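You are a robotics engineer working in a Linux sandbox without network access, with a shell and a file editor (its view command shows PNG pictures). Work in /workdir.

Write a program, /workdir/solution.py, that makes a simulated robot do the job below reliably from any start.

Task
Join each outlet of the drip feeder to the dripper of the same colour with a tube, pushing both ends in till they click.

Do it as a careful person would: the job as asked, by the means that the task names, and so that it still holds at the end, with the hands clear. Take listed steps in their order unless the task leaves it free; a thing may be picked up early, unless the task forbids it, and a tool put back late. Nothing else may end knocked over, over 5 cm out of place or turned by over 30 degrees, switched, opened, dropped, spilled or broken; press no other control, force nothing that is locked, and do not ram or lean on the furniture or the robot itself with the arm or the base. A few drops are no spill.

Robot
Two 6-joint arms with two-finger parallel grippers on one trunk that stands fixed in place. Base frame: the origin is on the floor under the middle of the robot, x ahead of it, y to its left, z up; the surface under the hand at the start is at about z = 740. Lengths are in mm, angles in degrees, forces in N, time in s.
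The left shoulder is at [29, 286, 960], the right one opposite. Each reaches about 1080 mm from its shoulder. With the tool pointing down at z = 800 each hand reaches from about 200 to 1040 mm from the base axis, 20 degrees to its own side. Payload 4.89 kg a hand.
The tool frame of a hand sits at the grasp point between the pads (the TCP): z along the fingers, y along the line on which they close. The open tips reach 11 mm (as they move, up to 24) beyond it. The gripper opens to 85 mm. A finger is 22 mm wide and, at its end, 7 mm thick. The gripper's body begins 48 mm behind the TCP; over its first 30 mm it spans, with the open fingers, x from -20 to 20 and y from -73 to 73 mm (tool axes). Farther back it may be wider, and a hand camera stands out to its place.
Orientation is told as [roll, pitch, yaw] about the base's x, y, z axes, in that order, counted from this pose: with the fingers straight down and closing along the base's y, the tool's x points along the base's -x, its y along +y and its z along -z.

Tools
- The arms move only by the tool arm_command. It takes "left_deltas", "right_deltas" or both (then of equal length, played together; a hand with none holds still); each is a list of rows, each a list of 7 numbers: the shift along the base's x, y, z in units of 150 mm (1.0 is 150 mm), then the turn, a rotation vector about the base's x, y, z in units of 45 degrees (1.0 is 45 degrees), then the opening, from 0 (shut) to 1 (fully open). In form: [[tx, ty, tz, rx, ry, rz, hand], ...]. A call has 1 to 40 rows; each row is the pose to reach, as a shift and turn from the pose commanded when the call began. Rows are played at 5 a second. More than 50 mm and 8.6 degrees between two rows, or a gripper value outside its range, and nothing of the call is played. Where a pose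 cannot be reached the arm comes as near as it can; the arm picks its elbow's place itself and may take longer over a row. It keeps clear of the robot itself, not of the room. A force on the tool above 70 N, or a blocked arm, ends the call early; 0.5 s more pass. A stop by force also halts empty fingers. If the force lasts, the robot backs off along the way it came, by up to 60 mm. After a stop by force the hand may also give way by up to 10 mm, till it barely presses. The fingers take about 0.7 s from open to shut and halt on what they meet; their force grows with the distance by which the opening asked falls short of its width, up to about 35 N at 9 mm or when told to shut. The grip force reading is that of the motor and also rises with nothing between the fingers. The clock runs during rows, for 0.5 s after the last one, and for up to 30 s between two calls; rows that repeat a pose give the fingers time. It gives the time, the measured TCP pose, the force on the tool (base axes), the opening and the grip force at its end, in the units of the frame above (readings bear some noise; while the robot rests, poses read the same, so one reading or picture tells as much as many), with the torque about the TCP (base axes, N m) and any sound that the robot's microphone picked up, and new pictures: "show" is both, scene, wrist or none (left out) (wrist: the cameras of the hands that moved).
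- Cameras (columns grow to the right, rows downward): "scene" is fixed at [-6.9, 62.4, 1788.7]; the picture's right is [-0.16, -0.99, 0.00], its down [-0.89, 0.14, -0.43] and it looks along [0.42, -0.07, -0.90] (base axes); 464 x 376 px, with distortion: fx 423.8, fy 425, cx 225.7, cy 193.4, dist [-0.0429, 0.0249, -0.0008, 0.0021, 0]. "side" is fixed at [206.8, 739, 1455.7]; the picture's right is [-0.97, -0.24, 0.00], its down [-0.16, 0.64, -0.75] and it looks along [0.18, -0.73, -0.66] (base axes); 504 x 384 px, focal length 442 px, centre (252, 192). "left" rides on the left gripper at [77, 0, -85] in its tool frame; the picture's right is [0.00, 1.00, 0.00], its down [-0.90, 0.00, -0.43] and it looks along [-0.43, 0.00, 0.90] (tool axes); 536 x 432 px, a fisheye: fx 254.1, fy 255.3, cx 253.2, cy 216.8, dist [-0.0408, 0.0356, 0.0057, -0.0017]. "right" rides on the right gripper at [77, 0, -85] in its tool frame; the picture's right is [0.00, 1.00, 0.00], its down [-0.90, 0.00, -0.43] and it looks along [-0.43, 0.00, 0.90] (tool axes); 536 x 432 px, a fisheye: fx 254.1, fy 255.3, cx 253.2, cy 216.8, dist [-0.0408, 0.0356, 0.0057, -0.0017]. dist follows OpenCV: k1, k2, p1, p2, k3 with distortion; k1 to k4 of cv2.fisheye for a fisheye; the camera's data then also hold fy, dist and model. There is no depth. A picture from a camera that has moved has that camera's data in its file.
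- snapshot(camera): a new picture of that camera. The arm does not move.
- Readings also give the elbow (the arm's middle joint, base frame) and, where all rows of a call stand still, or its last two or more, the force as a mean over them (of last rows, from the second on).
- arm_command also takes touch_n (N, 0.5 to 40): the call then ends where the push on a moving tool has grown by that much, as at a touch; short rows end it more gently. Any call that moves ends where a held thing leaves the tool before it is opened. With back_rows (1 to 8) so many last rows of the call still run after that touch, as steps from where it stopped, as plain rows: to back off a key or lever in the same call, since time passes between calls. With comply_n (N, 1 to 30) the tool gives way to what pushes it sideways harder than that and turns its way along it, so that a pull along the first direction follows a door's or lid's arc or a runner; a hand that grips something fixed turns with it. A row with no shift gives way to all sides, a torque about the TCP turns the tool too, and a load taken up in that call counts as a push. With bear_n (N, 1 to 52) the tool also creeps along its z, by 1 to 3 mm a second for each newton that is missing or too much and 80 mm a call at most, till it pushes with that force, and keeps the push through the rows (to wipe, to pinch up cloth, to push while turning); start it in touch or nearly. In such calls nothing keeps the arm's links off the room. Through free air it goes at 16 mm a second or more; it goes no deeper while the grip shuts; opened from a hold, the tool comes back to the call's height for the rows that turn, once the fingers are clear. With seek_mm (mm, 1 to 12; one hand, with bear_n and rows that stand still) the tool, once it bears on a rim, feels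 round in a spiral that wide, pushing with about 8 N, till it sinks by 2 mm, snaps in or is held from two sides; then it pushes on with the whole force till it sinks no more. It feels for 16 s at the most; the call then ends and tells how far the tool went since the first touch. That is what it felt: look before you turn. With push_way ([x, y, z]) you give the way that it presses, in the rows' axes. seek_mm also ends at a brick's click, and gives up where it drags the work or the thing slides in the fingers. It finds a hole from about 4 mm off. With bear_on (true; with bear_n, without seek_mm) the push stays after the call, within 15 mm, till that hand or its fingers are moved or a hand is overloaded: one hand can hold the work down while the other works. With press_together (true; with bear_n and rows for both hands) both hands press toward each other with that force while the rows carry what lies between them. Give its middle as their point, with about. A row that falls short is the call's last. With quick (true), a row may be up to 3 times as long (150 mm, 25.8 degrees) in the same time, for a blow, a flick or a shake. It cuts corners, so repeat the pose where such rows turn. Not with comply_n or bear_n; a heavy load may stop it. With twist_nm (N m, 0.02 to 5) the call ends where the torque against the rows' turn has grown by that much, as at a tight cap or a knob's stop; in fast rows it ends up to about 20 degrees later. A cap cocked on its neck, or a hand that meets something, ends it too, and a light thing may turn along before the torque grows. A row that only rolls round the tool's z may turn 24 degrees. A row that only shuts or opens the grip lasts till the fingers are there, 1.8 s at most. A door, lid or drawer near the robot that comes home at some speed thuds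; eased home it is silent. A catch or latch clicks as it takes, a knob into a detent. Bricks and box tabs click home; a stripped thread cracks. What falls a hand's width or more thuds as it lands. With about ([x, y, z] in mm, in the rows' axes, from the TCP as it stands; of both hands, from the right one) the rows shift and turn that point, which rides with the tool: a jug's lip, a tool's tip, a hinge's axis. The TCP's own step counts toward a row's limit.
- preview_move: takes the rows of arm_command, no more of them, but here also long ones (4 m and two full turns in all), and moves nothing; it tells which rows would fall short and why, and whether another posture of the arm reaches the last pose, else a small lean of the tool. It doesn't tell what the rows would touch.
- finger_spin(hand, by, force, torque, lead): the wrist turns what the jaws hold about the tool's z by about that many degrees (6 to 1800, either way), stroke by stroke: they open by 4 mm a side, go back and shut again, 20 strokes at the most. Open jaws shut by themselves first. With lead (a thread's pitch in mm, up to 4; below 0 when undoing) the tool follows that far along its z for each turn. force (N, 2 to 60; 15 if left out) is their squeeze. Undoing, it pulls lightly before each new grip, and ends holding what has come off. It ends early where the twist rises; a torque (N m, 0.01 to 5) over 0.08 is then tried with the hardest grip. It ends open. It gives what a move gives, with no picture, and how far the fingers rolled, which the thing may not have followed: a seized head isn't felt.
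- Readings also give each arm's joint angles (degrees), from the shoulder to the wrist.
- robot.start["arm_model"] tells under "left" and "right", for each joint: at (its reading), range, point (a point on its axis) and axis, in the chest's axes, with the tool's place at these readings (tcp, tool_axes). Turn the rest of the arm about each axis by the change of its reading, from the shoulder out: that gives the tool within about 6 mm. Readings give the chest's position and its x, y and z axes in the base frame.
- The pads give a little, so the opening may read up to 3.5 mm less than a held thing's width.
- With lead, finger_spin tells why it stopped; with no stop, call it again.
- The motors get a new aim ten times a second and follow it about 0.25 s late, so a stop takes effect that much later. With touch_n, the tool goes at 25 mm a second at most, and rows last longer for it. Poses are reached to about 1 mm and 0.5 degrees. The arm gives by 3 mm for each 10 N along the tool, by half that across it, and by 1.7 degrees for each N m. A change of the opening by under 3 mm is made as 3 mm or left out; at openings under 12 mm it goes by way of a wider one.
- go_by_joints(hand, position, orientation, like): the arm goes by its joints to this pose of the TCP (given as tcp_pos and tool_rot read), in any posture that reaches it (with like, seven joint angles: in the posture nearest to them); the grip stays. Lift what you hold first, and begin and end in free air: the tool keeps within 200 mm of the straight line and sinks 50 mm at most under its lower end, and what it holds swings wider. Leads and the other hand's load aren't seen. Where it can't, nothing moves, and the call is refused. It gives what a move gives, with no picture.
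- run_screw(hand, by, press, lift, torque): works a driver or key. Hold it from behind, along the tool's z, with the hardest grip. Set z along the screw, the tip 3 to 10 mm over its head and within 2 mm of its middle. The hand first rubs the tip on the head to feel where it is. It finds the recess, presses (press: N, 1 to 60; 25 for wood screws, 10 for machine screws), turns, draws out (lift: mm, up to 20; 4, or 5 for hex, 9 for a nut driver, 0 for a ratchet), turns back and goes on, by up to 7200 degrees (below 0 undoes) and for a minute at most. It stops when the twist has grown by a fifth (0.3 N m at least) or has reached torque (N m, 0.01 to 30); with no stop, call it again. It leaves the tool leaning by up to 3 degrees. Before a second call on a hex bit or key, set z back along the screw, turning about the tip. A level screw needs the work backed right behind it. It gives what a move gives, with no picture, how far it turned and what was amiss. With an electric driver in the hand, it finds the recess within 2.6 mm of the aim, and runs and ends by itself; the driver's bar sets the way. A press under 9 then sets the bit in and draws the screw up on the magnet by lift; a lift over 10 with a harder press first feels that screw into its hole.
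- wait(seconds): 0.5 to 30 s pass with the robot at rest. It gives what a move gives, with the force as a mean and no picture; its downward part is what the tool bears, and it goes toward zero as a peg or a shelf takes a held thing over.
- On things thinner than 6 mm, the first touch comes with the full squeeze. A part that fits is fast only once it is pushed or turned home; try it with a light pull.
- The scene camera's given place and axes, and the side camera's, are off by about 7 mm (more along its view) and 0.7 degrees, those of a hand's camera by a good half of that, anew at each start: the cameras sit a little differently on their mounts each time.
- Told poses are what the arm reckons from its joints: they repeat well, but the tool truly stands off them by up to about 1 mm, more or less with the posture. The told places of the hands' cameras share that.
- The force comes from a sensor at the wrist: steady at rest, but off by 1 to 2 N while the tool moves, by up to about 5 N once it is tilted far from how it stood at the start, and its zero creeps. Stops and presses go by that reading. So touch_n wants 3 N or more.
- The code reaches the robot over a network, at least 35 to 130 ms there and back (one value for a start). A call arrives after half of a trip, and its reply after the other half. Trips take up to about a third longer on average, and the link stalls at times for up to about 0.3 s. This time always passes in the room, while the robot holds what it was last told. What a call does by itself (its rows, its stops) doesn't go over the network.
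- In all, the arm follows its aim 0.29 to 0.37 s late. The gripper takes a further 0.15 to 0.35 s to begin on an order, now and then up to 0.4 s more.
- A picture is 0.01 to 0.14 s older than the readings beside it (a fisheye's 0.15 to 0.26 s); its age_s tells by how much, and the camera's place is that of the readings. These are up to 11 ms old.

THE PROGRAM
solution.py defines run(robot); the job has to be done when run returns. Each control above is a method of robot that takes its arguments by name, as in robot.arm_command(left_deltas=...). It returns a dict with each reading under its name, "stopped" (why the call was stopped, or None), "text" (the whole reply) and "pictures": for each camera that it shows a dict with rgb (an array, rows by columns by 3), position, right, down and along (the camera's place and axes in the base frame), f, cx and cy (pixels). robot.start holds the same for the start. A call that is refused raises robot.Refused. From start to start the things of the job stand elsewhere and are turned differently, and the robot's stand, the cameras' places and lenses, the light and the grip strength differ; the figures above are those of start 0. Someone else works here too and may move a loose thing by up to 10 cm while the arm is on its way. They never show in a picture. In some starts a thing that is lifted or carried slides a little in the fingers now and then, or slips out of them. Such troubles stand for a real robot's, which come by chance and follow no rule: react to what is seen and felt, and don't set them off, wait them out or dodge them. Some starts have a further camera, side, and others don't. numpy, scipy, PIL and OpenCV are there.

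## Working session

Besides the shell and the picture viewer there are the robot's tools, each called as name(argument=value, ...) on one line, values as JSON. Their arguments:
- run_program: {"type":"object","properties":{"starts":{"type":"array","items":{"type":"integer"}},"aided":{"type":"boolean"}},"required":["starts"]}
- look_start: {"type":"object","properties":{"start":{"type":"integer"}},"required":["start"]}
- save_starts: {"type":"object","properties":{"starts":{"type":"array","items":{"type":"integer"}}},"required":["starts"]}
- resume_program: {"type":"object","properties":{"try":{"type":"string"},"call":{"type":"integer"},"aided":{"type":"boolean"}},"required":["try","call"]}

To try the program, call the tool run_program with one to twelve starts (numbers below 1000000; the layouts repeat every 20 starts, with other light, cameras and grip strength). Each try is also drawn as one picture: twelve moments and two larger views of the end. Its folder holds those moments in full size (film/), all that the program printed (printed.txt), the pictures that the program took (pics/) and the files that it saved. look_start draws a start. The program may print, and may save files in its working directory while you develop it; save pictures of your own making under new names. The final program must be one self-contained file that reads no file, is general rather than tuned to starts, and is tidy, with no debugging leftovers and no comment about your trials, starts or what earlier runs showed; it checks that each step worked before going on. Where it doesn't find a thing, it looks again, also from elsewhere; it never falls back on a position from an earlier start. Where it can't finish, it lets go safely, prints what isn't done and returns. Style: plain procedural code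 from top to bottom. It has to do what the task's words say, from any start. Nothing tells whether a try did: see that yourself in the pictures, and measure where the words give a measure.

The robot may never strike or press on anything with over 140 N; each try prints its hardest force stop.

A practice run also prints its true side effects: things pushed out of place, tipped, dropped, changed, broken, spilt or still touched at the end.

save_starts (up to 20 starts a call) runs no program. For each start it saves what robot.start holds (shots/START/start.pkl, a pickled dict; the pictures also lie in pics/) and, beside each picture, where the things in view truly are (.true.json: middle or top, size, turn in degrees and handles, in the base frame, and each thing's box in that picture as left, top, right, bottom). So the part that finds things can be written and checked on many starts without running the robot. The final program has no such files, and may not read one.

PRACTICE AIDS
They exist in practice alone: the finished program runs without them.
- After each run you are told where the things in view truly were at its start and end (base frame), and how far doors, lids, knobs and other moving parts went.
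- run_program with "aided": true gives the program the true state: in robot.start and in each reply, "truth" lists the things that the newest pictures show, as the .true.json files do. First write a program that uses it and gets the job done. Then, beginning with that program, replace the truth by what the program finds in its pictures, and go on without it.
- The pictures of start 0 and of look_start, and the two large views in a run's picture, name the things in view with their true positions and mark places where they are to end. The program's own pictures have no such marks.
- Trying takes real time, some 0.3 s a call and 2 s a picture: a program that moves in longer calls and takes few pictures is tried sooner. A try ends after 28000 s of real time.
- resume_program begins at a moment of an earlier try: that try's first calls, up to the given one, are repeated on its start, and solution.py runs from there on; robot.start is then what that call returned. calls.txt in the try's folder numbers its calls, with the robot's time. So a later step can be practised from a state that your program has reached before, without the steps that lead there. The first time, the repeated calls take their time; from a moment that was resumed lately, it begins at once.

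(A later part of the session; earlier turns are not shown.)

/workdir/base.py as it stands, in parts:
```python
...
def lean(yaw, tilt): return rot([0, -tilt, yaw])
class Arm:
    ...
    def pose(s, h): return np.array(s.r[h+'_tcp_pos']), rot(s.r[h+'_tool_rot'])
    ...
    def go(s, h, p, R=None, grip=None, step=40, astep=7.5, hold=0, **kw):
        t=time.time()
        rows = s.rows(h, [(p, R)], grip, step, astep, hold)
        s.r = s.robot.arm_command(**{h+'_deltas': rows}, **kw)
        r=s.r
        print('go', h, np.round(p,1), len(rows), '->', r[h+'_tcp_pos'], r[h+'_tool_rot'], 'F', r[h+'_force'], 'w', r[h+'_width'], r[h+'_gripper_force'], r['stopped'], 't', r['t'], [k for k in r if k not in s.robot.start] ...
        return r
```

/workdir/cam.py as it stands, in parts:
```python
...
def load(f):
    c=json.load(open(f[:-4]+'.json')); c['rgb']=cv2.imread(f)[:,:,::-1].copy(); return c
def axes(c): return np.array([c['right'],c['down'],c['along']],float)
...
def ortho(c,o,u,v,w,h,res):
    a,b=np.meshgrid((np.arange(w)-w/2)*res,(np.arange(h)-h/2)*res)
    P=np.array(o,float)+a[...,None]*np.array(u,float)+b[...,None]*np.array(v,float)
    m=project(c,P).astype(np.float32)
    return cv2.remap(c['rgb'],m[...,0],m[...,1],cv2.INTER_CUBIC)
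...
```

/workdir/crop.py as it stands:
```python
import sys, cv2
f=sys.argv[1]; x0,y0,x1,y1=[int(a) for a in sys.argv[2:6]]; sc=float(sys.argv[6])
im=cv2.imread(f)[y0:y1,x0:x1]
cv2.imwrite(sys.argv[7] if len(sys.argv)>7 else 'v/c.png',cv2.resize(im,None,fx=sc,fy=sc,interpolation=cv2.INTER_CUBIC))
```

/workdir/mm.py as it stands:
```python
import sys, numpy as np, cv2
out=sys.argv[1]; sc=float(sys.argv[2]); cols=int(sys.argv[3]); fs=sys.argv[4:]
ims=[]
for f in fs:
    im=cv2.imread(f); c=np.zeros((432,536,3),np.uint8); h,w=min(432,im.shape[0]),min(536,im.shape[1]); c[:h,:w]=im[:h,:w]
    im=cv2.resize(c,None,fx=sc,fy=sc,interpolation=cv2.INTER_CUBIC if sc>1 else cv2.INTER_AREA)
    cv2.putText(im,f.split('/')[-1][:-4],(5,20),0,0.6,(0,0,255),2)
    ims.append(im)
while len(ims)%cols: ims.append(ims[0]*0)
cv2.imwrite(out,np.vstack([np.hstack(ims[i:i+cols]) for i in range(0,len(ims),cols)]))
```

```bash
cd /workdir; grep '^go' runs/003_start0/printed.txt | cut -c1-190 | sed 's/\["left joints.*of"\]//'; ls runs/003_start0/pics/*.png | xargs -n1 basename | tr '\n' ' '; python3 mm.py v/m.png 0.9 4 $(ls runs/003_start0/pics/*.png | grep -v 000_ | tail -16)
```

```text
go right [ 470 -170  830] 13 -> [469.6, -169.5, 829.8] [-0.1, -24.9, 90.1] F [2.1, 0.7, -1.6] w 85.0 0.1 None t 3.4 ["right joints allow a turn about the tool's z of"] real 5.3
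go left [440.2  58.  850. ] 13 -> [440.2, 57.7, 850.0] [-0.1, -20.2, 91.2] F [-1.9, -0.3, 0.6] w 25.4 0.1 None t 6.8  real 4.6
go left [440.2  58.  790. ] 2 -> [440.4, 58.5, 789.9] [0.1, -19.7, 91.6] F [-1.4, -0.4, 1.5] w 25.4 0.0 None t 8.0  real 5.3
go left [440.2  58.  765. ] 9 -> [440.2, 57.9, 775.6] [0.0, -19.8, 91.1] F [-1.7, -0.6, 1.8] w 25.4 0.1 stopped in row 8 (left hand): the force on the tool changed by as much as was asked; t
go left [440.2  57.9 777.6] 1 -> [440.0, 57.6, 777.3] [-0.1, -20.2, 91.2] F [-1.3, -0.4, 0.6] w 25.4 0.1 None t 11.2  real 1.5
go left [440.2  57.9 777.6] 3 -> [440.0, 57.7, 777.3] [0.0, -20.2, 91.7] F [-1.8, 0.4, 0.9] w 12.9 34.4 None t 12.6 ['left_mean force', 'right_mean force', "left joints allow a turn about th
go left [440.2  57.9 815.6] 1 -> [439.9, 58.1, 815.7] [0.1, -19.7, 91.1] F [-1.5, -0.7, -0.3] w 12.9 34.9 None t 13.6  real 5.0
go left [500  79 811] 12 -> [500.2, 79.0, 811.7] [0.1, -20.2, 1.3] F [0.9, -0.2, -1.4] w 12.9 34.6 None t 16.9  real 11.3
go left [500  79 811] 3 -> [577.1, 90.8, 811.1] [4.3, -11.9, -3.4] F [-8.8, 0.1, -1.4] w 13.3 35.0 None t 26.8 ['left_mean force', 'right_mean force', "left joints allow a turn about the too
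go left [577.1  90.8 811.1] 2 -> [577.4, 90.8, 810.9] [0.0, -20.0, 1.3] F [-6.5, 2.1, -3.1] w 26.1 0.2 None t 28.7  real 9.1
go left [557.1  90.8 891.1] 3 -> [559.9, 90.1, 892.6] [-0.3, -20.5, 1.6] F [1.9, -0.4, -1.1] w 25.7 0.0 None t 30.1  real 5.9
000_left.png 000_right.png 000_scene.png 000_side.png 004_left.png 005_left.png 006_right.png 008_left.png 010_right.png 011_left.png 011_scene.png 012_right.png 013_left.png 013_scene.png 014_right.png 015_left.png 015_scene.png 016_right.png 017_left.png 017_scene.png 018_left.png 018_scene.png 019_right.png 020_side.png 
```

View /workdir/v/m.png

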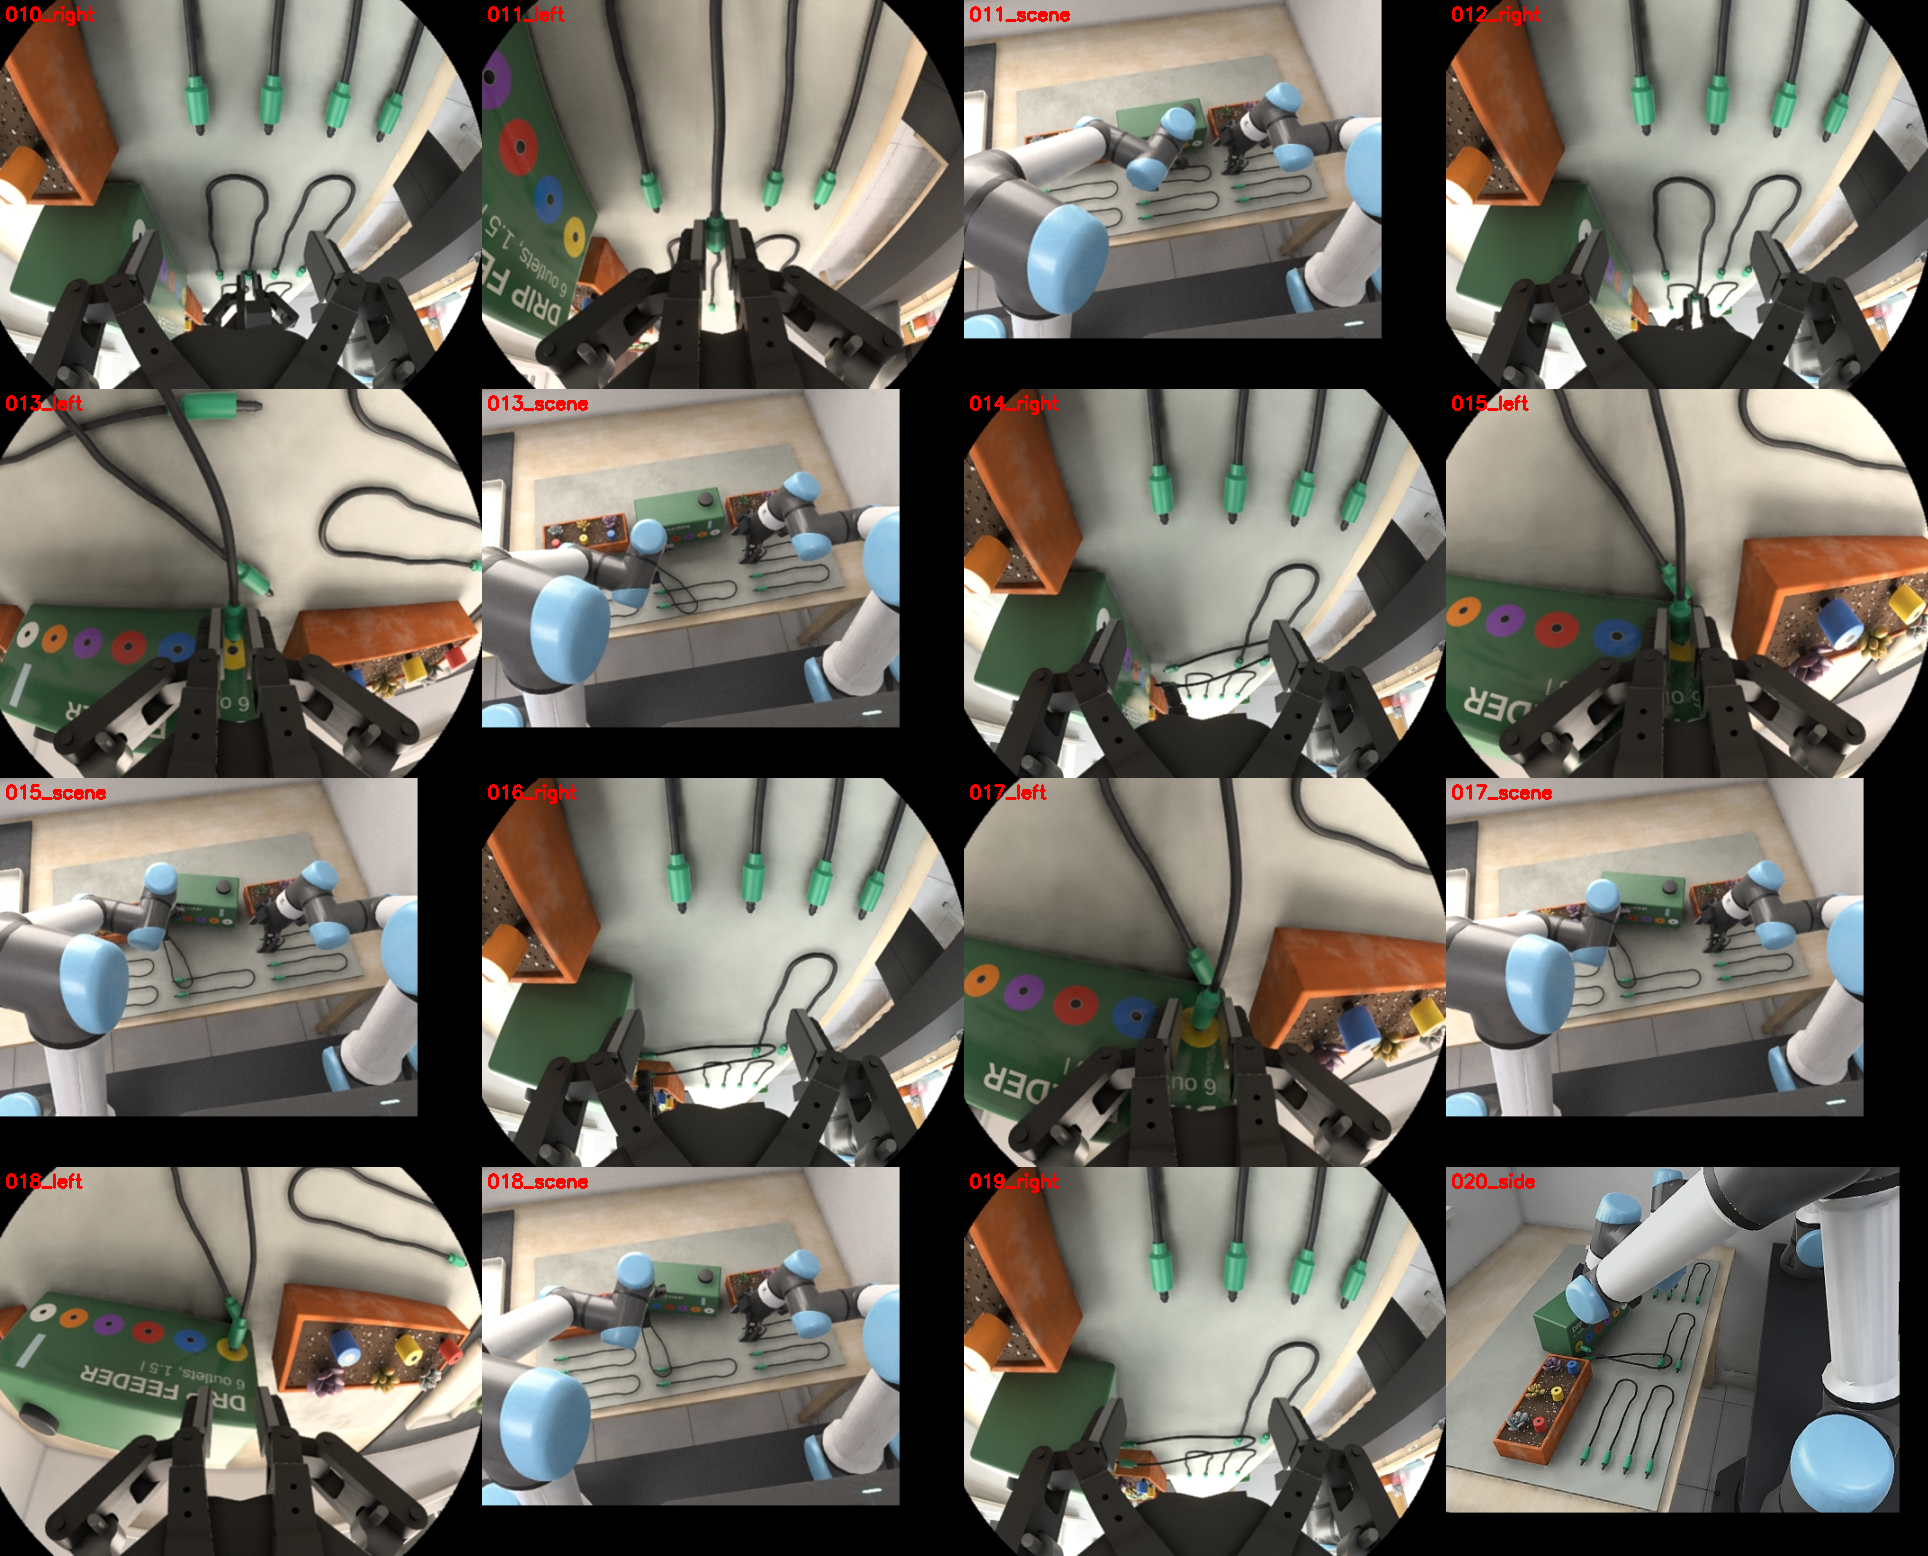

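```bash
cd /workdir; sed -i "s/, \[k for k in r if k not in s.robot.start\]/, [(k,r[k]) for k in r if k not in s.robot.start and 'allow' not in k and 'mean' not in k]/" base.py; cat > main.py <<'E'
def run(robot):
    a = Arm(robot)
    def snap():
        robot.snapshot(camera='right'); robot.snapshot(camera='side')
    if abs(robot.start['pictures']['left']['f']-254.1)<0.05:
        a.go('right', [420, -200, 950], lean(70, 50), grip=1.0)
        R = lean(91.3, 20)
        a.go('left', [434.2, 343, 850], R, grip=0.3)
        a.go('left', [434.2, 343, 777], R)
        a.go('left', [434.2, 343, 777], R, grip=0)
        a.go('left', [434.2, 343, 1000], R, hold=3, show='both'); snap()
        a.go('left', [480, 270, 1000], lean(45,45), hold=3, show='both'); snap()
        R=lean(0,70)
        a.go('left', [549.5, 267.5, 900], R, hold=3, show='both'); snap()
        a.go('left', [549.5, 267.5, 865], R, show='both')
        r=a.go('left', [549.5, 267.5, 865], R, hold=2, bear_n=25, seek_mm=4, push_way=[0,0,-1], show='both'); print(r['text'])
        p,_=a.pose('left')
        a.go('left', p, R, grip=0.3)
        a.go('left', p+[-100,0,30], R, hold=5, show='both'); snap()
    else:
        a.go('right', [393, 220, 850], lean(90, 20), grip=0.3)
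        a.go('right', [393, 220, 776], lean(90, 20))
        a.go('right', [393, 220, 776], lean(90, 20), grip=0)
        R=lean(-90,20)
        a.go('left', [346, 358, 900], R, grip=0.3)
        a.go('left', [346, 358, 777], R)
        a.go('left', [346, 358, 777], R, grip=0, show='both')
        R=lean(-20,20)
        a.go('left', [290, 330, 790], lean(-60,20))
        a.go('left', [220, 270, 779], R, show='both'); snap()
        a.go('left', [220, 270, 779], R, grip=0.4)
        a.go('left', [220, 330, 950], R, hold=3, show='both'); snap()
        a.go('right', [393, 220, 776], lean(90, 20), grip=0.3)
        a.go('right', [393, 150, 900], lean(90, 20), show='both'); snap()
E
cat base.py main.py > solution.py
```

```text
(no output)
```

run_program(starts=[0,20], aided=true)

```text
start 0: the program ran to its end; ended at 30 s after 19 calls; force stops 0; side effects: none; picture: runs/004_start0/film.png
truly, at the start (base frame, mm): drip tube middle [371.0, 228.0, 752.0]; tube end middle [346.0, 352.0, 755.0], turned 42.0 degrees; tube end middle [390.0, 353.0, 755.0], turned 33.0 degrees; drip tube middle [377.0, -57.0, 752.0]; tube end middle [352.0, 67.0, 755.0], turned 42.0 degrees; tube end middle [396.0, 68.0, 755.0], turned 33.0 degrees; drip tube middle [384.0, -342.0, 752.0]; tube end middle [359.0, -218.0, 755.0], turned 42.0 degrees; tube end middle [403.0, -217.0, 755.0], turned 33.0 degrees; drip tube middle [459.0, 230.0, 752.0]; tube end middle [434.0, 354.0, 755.0], turned 42.0 degrees; tube end middle [478.0, 355.0, 755.0], turned 33.0 degrees; drip tube middle [465.0, -55.0, 752.0]; tube end middle [440.0, 69.0, 755.0], turned 42.0 degrees; tube end middle [484.0, 70.0, 755.0], turned 33.0 degrees; drip tube middle [472.0, -340.0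, 752.0]
truly, at the end (base frame, mm): drip tube middle [371.0, 228.0, 752.0]; tube end middle [346.0, 352.0, 755.0], turned 42.0 degrees; tube end middle [390.0, 353.0, 755.0], turned 33.0 degrees; drip tube middle [377.0, -57.0, 752.0]; tube end middle [352.0, 67.0, 755.0], turned 42.0 degrees; tube end middle [396.0, 68.0, 755.0], turned 33.0 degrees; drip tube middle [384.0, -342.0, 752.0]; tube end middle [359.0, -218.0, 755.0], turned 42.0 degrees; tube end middle [403.0, -217.0, 755.0], turned 33.0 degrees; drip tube middle [478.0, 251.0, 767.0]; tube end middle [577.0, 275.0, 844.0], turned 27.0 degrees; tube end middle [531.0, 369.0, 756.0], turned 157.0 degrees; drip tube middle [465.0, -55.0, 752.0]; tube end middle [440.0, 69.0, 755.0], turned 42.0 degrees; tube end middle [484.0, 70.0, 755.0], turned 33.0 degrees; drip tube middle [472.0, -340.0, 752.0]
0, 858.2] [-0.1, -74.7, 0.0] F [1.5, -4.7, -1.5] w 12.9 35.0 stopped in row 3 (left hand): the arm was blocked (forearm on something outside); the commanded pose is now the measured one t 26.6 [('left hand out of reach, approached as far as the arm can', 'row 3 (row 3: joint 4 at its end (1 is at the shoulder); short by 0.0 mm and 0.0 degrees)'), ('the left tool went since the first touch', [-1.1, 0.8, 4.6]), ('the left forearm leant on something, up to 78 N', ''), ('hardest press of base, trunk or arm so far', '77 N'), ('stops so far', 1), ('stopped in row 3 (left hand)', 'the arm was blocked (forearm on something outside); the commanded pose is now the measured one')] real 26.8
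t: 26.6
left_tcp_pos: [547.8, 268.0, 858.2]
left_tool_rot: [-0.1, -74.7, 0.0]
left_force: [1.5, -4.7, -1.5]
left_mean force: [1.93, -3.44, 6.82]
left_moment: [0.25, -0.11, 0.62]
left_width: 12.9
left_gripper_force: 35.0
left_joint angles: [3.9, 55.4, 0.0, 141.2, 271.2, 93.7, 1.0]
left_elbow: [408.1, 389.1, 1202.1]
left hand out of reach, approached as far as the arm can: row 3 (row 3: joint 4 at its end (1 is at the shoulder); short by 0.0 mm and 0.0 degrees)
right_tcp_pos: [420.0, -200.4, 950.2]
right_tool_rot: [0.4, -50.1, 69.5]
right_force: [2.1, 2.3, -1.4]
right_mean force: [1.71, 1.23, -1.06]
right_moment: [-0.03, 0.21, 0.08]
right_width: 85.0
right_gripper_force: 0.1
right_joint angles: [-17.9, -16.2, 0.0, 149.1, 135.3, 40.0, -86.5]
right_elbow: [-51.1, -377.1, 1367.9]
left joints allow a turn about the tool's z of: [170.0, -170.0]
the left tool went since the first touch: [-1.1, 0.8, 4.6]
the left forearm leant on something, up to 78 N
chest position: [-0.0, -0.1, 960.0]
chest axes: [[1.0, 0.0, 0.0], [0.0, 1.0, 0.0], [0.0, 0.0, 1.0]]
hardest press of base, trunk or arm so far: 77 N
stops so far: 1
stopped in row 3 (left hand): the arm was blocked (forearm on something outside); the commanded pose is now the measured one
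go left [547.8 268.  858.2] 1 -> [547.5, 268.2, 858.1] [-0.3, -69.9, 0.2] F [1.9, -3.3, -1.6] w 25.7 0.2 None t 28.3 [('hardest press of base, trunk or arm so far', '77 N'), ('stops so far', 1)] real 5.0
go left [447.8 268.  888.2] 8 -> [482.6, 267.1, 879.5] [-0.3, -69.9, 0.2] F [2.2, -3.1, -2.1] w 25.7 0.1 None t 29.6 [('left hand out of reach, approached as far as the arm can', 'row 3 (row 3: joint 4 at its end (1 is at the shoulder); short by 35.0 mm and 0.0 degrees)'), ('hardest press of base, trunk or arm so far', '77 N'), ('stops so far', 1)] real 4.0

start 20: the program ran to its end; ended at 27 s after 19 calls; force stops 0; side effects: none; picture: runs/004_start20/film.png
truly, at the start (base frame, mm): drip tube middle [371.0, 228.0, 752.0]; tube end middle [346.0, 352.0, 755.0], turned 42.0 degrees; tube end middle [390.0, 353.0, 755.0], turned 33.0 degrees; drip tube middle [377.0, -57.0, 752.0]; tube end middle [352.0, 67.0, 755.0], turned 42.0 degrees; tube end middle [396.0, 68.0, 755.0], turned 33.0 degrees; drip tube middle [384.0, -342.0, 752.0]; tube end middle [359.0, -218.0, 755.0], turned 42.0 degrees; tube end middle [403.0, -217.0, 755.0], turned 33.0 degrees; drip tube middle [459.0, 230.0, 752.0]; tube end middle [434.0, 354.0, 755.0], turned 42.0 degrees; tube end middle [478.0, 355.0, 755.0], turned 33.0 degrees; drip tube middle [465.0, -55.0, 752.0]; tube end middle [440.0, 69.0, 755.0], turned 42.0 degrees; tube end middle [484.0, 70.0, 755.0], turned 33.0 degrees; drip tube middle [472.0, -340.0, 752.0]
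truly, at the end (base frame, mm): drip tube middle [371.0, 228.0, 752.0]; drip tube middle [377.0, -57.0, 752.0]; tube end middle [352.0, 67.0, 755.0], turned 42.0 degrees; tube end middle [396.0, 68.0, 755.0], turned 33.0 degrees; drip tube middle [384.0, -342.0, 752.0]; tube end middle [359.0, -218.0, 755.0], turned 42.0 degrees; tube end middle [403.0, -217.0, 755.0], turned 33.0 degrees; drip tube middle [476.0, 255.0, 764.0]; tube end middle [577.0, 301.0, 817.0], turned 49.0 degrees; tube end middle [532.0, 370.0, 756.0], turned 157.0 degrees; drip tube middle [465.0, -55.0, 752.0]; tube end middle [440.0, 69.0, 755.0], turned 42.0 degrees; tube end middle [484.0, 70.0, 755.0], turned 33.0 degrees; drip tube middle [472.0, -340.0, 752.0]; tube end middle [447.0, -216.0, 755.0], turned 42.0 degrees; tube end middle [491.0, -215.0, 755.0], turned 33.0 degrees
8, 268.5, 857.3] [-0.5, -74.6, 0.7] F [1.3, -1.6, 0.4] w 12.8 27.7 stopped in row 3 (left hand): the arm was blocked (forearm on something outside); the commanded pose is now the measured one t 24.2 [('left hand out of reach, approached as far as the arm can', 'row 3 (row 3: joint 4 at its end (1 is at the shoulder); short by 0.0 mm and 0.0 degrees)'), ('the left tool went since the first touch', [-2.3, 0.7, 4.2]), ('the left forearm leant on something, up to 81 N', ''), ('hardest press of base, trunk or arm so far', '79 N'), ('stops so far', 1), ('stopped in row 3 (left hand)', 'the arm was blocked (forearm on something outside); the commanded pose is now the measured one')] real 22.0
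t: 24.2
left_tcp_pos: [546.8, 268.5, 857.3]
left_tool_rot: [-0.5, -74.6, 0.7]
left_force: [1.3, -1.6, 0.4]
left_mean force: [1.34, -1.84, 9.01]
left_moment: [0.06, 0.1, 0.22]
left_width: 12.8
left_gripper_force: 27.7
left_joint angles: [4.0, 55.6, 0.0, 141.3, 271.4, 94.0, 1.2]
left_elbow: [408.9, 389.1, 1199.9]
left hand out of reach, approached as far as the arm can: row 3 (row 3: joint 4 at its end (1 is at the shoulder); short by 0.0 mm and 0.0 degrees)
right_tcp_pos: [420.2, -200.2, 950.2]
right_tool_rot: [-0.3, -50.2, 70.0]
right_force: [5.2, -1.5, -1.6]
right_mean force: [4.85, -1.35, -1.52]
right_moment: [0.32, 0.46, 0.64]
right_width: 85.2
right_gripper_force: 0.2
right_joint angles: [-17.9, -16.2, 0.0, 149.4, 136.2, 39.9, -86.3]
right_elbow: [-51.2, -376.9, 1368.0]
left joints allow a turn about the tool's z of: [170.0, -170.0]
the left tool went since the first touch: [-2.3, 0.7, 4.2]
the left forearm leant on something, up to 81 N
chest position: [0.1, 0.0, 960.2]
chest axes: [[1.0, 0.0, 0.0], [0.0, 1.0, 0.0], [0.0, 0.0, 1.0]]
hardest press of base, trunk or arm so far: 79 N
stops so far: 1
stopped in row 3 (left hand): the arm was blocked (forearm on something outside); the commanded pose is now the measured one
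go left [546.8 268.5 857.3] 1 -> [546.3, 268.1, 857.6] [0.7, -70.1, -0.5] F [1.1, -1.7, 0.9] w 25.6 0.1 None t 25.8 [('hardest press of base, trunk or arm so far', '79 N'), ('stops so far', 1)] real 5.0
go left [446.8 268.5 887.3] 8 -> [481.9, 267.5, 878.2] [0.0, -69.5, 0.1] F [1.3, -1.8, 0.7] w 25.6 0.0 None t 27.1 [('left hand out of reach, approached as far as the arm can', 'row 3 (row 3: joint 4 at its end (1 is at the shoulder); short by 36.0 mm and 1.0 degrees)'), ('hardest press of base, trunk or arm so far', '79 N'), ('stops so far', 1)] real 5.7
```

```bash
cd /workdir; ls runs; for d in runs/00[45]*; do grep '^go' $d/printed.txt | cut -c1-260; done
```

```text
002_start0
003_start0
004_start0
004_start20
go right [ 420 -200  950] 12 -> [420.0, -200.4, 950.2] [0.3, -50.1, 69.6] F [1.6, 1.4, -1.2] w 85.0 0.1 None t 3.4 [] real 4.1
go left [434.2 343.  850. ] 13 -> [433.8, 342.9, 850.1] [-0.2, -19.8, 91.4] F [-1.4, -0.3, 0.9] w 25.4 0.1 None t 6.7 [] real 4.2
go left [434.2 343.  777. ] 2 -> [434.5, 342.8, 777.0] [0.2, -20.1, 91.3] F [-1.6, -0.7, 1.5] w 25.4 0.0 None t 7.9 [] real 2.2
go left [434.2 343.  777. ] 1 -> [434.6, 342.9, 776.8] [0.1, -20.1, 91.3] F [-1.7, -0.8, 1.3] w 12.9 35.1 None t 9.6 [] real 2.8
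go left [ 434.2  343.  1000. ] 9 -> [433.5, 343.4, 999.7] [-0.2, -20.0, 91.3] F [-1.9, -1.0, -0.1] w 12.9 34.6 None t 12.2 [] real 10.4
go left [ 480  270 1000] 10 -> [480.0, 270.2, 1000.0] [0.4, -45.2, 44.7] F [-1.2, -2.2, -1.0] w 12.9 34.7 None t 15.1 [] real 10.4
go left [549.5 267.5 900. ] 10 -> [550.0, 266.9, 900.3] [-0.5, -69.9, 0.2] F [1.7, -2.9, -1.0] w 12.9 34.5 None t 18.1 [] real 11.3
go left [549.5 267.5 865. ] 1 -> [548.9, 268.1, 865.1] [-0.5, -69.9, 0.8] F [2.1, -3.3, -1.5] w 12.9 34.6 None t 19.3 [] real 5.5
go left [549.5 267.5 865. ] 3 -> [547.8, 268.0, 858.2] [-0.1, -74.7, 0.0] F [1.5, -4.7, -1.5] w 12.9 35.0 stopped in row 3 (left hand): the arm was blocked (forearm on something outside); the commanded pose is now the measured one t 26.6 [('left hand out of re
go left [547.8 268.  858.2] 1 -> [547.5, 268.2, 858.1] [-0.3, -69.9, 0.2] F [1.9, -3.3, -1.6] w 25.7 0.2 None t 28.3 [('hardest press of base, trunk or arm so far', '77 N'), ('stops so far', 1)] real 5.0
go left [447.8 268.  888.2] 8 -> [482.6, 267.1, 879.5] [-0.3, -69.9, 0.2] F [2.2, -3.1, -2.1] w 25.7 0.1 None t 29.6 [('left hand out of reach, approached as far as the arm can', 'row 3 (row 3: joint 4 at its end (1 is at the shoulder); short by 35.0 mm and 0.
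go right [ 420 -200  950] 12 -> [420.1, -200.2, 950.3] [-0.5, -50.2, 70.1] F [5.3, -1.6, -1.8] w 85.2 0.1 None t 3.3 [] real 4.1
go left [434.2 343.  850. ] 13 -> [433.7, 343.4, 850.5] [0.0, -19.8, 91.2] F [1.0, -0.4, 0.2] w 26.0 0.0 None t 6.6 [] real 3.7
go left [434.2 343.  777. ] 2 -> [434.7, 343.1, 776.4] [0.1, -20.4, 91.3] F [1.1, -0.3, 0.1] w 26.0 0.1 None t 7.7 [] real 2.3
go left [434.2 343.  777. ] 1 -> [434.2, 342.6, 776.9] [-0.2, -19.9, 91.4] F [0.9, -0.4, 0.0] w 12.8 28.2 None t 9.3 [] real 3.5
go left [ 434.2  343.  1000. ] 9 -> [434.0, 342.7, 1000.2] [-0.2, -19.9, 91.4] F [0.7, -0.3, 0.2] w 12.8 27.7 None t 11.8 [] real 11.9
go left [ 480  270 1000] 10 -> [479.6, 270.4, 1000.2] [0.6, -44.9, 45.0] F [1.8, -0.5, 0.8] w 12.8 27.1 None t 14.7 [] real 9.6
go left [549.5 267.5 900. ] 10 -> [550.2, 267.2, 899.8] [-0.4, -70.3, 0.2] F [0.7, -2.0, 0.8] w 12.8 28.2 None t 17.6 [] real 11.4
go left [549.5 267.5 865. ] 1 -> [548.9, 267.7, 865.0] [0.3, -69.7, -0.5] F [1.3, -1.7, 0.9] w 12.8 27.6 None t 18.6 [] real 6.0
go left [549.5 267.5 865. ] 3 -> [546.8, 268.5, 857.3] [-0.5, -74.6, 0.7] F [1.3, -1.6, 0.4] w 12.8 27.7 stopped in row 3 (left hand): the arm was blocked (forearm on something outside); the commanded pose is now the measured one t 24.2 [('left hand out of rea
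go left [546.8 268.5 857.3] 1 -> [546.3, 268.1, 857.6] [0.7, -70.1, -0.5] F [1.1, -1.7, 0.9] w 25.6 0.1 None t 25.8 [('hardest press of base, trunk or arm so far', '79 N'), ('stops so far', 1)] real 5.0
go left [446.8 268.5 887.3] 8 -> [481.9, 267.5, 878.2] [0.0, -69.5, 0.1] F [1.3, -1.8, 0.7] w 25.6 0.0 None t 27.1 [('left hand out of reach, approached as far as the arm can', 'row 3 (row 3: joint 4 at its end (1 is at the shoulder); short by 36.0 mm and 1.0 
```

```bash
cd /workdir; python3 mm.py v/m.png 0.9 4 $(ls runs/004_start0/pics/*.png | grep -v 000_ | head -20)
```

```text
(no output)
```

View /workdir/v/m.png

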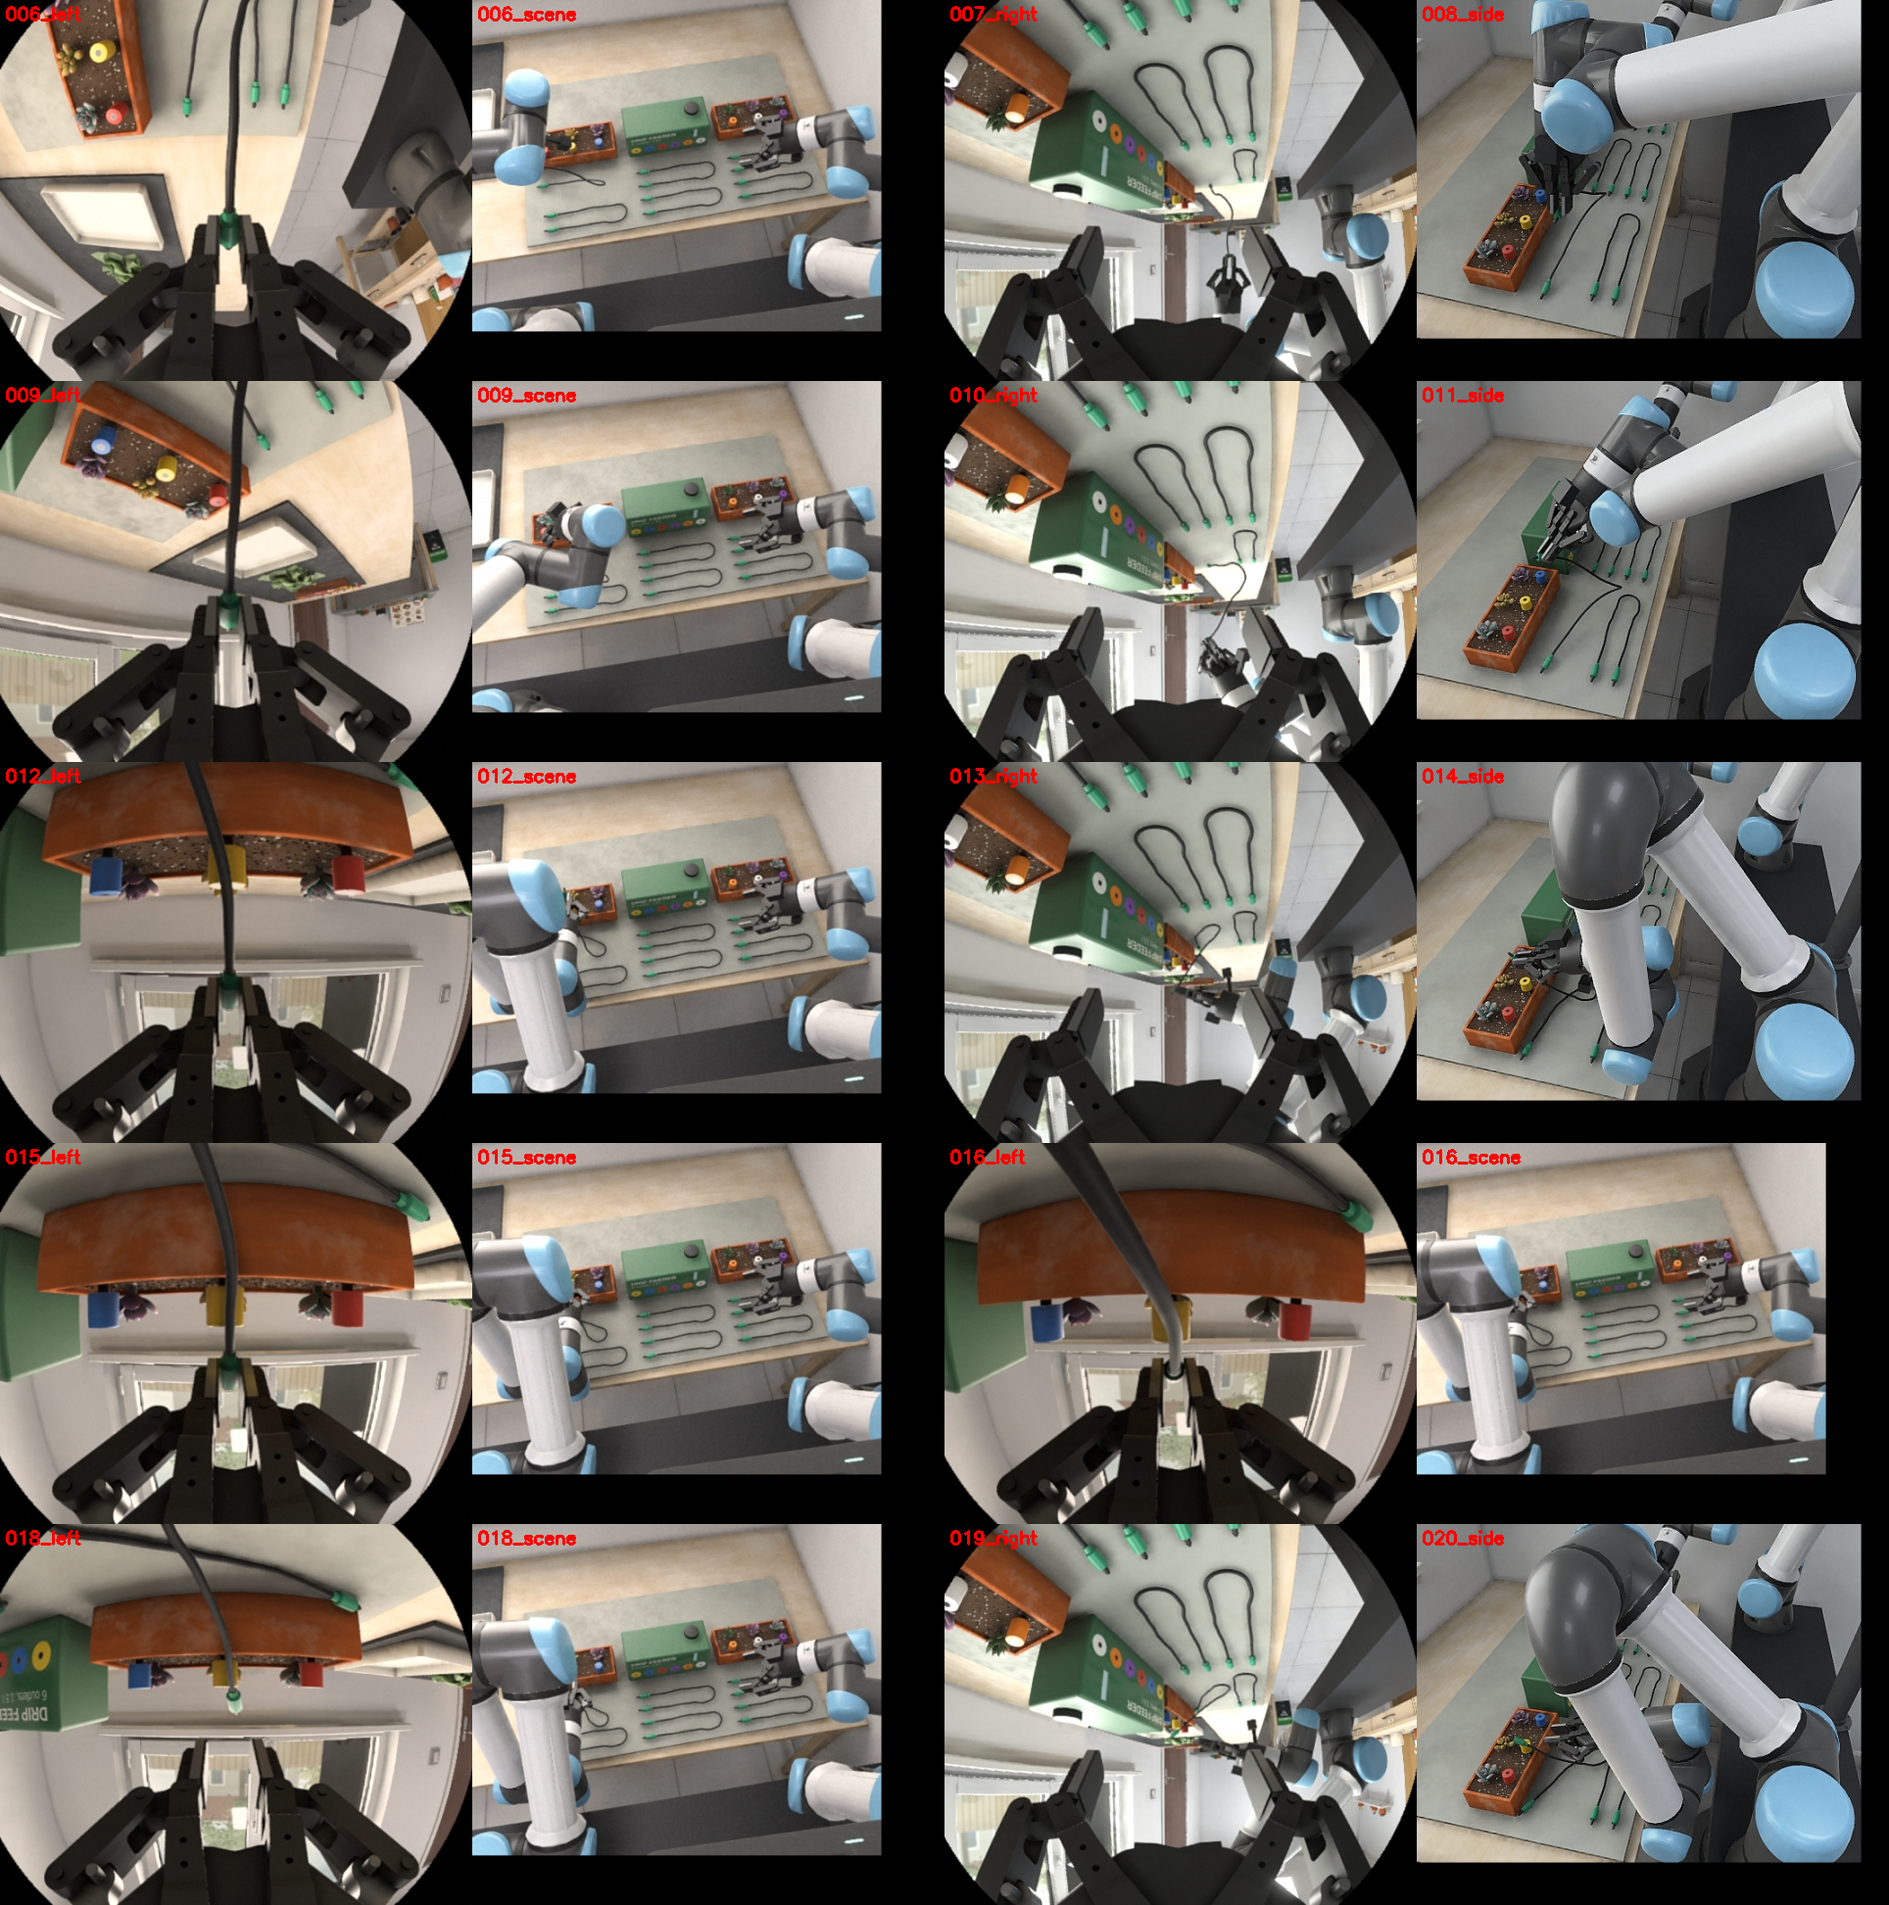

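```bash
cd /workdir; cat > t3.py <<'E'
from cam import *
from scipy.spatial.transform import Rotation as Rot
def fix(c,x=np.array([-2.64,0.49,-5.98,0.02,-0.14,0.62])):
    A=axes(c); c=dict(c); c['position']=np.array(c['position'])+x[:3]@A
    c['right'],c['down'],c['along']=Rot.from_rotvec(np.radians(x[3:6])).as_matrix().T@A; return c
D='runs/002_start0/pics/%03d_left.png'
a=np.radians(1.2); U=np.array([np.cos(a),np.sin(a),0]); V=np.array([-np.sin(a),np.cos(a),0]); Z=np.array([0,0,1.]); O=np.array([544.2,-20.3,749])
def grid(im,res,step=20):
    h,w=im.shape[:2]; im=im.copy(); s=int(step/res)
    for k in range(w//2%s,w,s): im[::4,k]=(255,0,0) if k==w//2 else (255,255,0)
    for k in range(h//2%s,h,s): im[k,::4]=(255,0,0) if k==h//2 else (255,255,0)
    return im
A=grid(ortho(fix(load(D%6)),O+60*Z,-V,-Z,900,500,1/3),1/3)
B=grid(ortho(fix(load(D%0)),O+120*Z+50*U,-V,-U,900,500,1/3),1/3)
C=grid(ortho(fix(load(D%8)),O+53*Z+50*U+287*V,-V,-U,900,500,1/3),1/3)
E=grid(ortho(fix(load(D%9)),O+60*Z+31*U+287*V,-V,-Z,900,500,1/3),1/3)
cv2.imwrite('v/c.png',np.vstack([np.hstack([A,B]),np.hstack([C,E])])[:,:,::-1])
E
python3 t3.py; python3 crop.py runs/004_start0/pics/013_right.png 230 200 400 330 5 v/d1.png;  python3 crop.py shots/13/pics/000_scene.png 110 0 250 110 6 v/d2.png; python3 -c "
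import cv2,numpy as np
a=cv2.imread('v/d1.png');b=cv2.imread('v/d2.png')
cv2.imwrite('v/d.png',np.hstack([a[:650],b[:650]]))"
```

```text
(no output)
```

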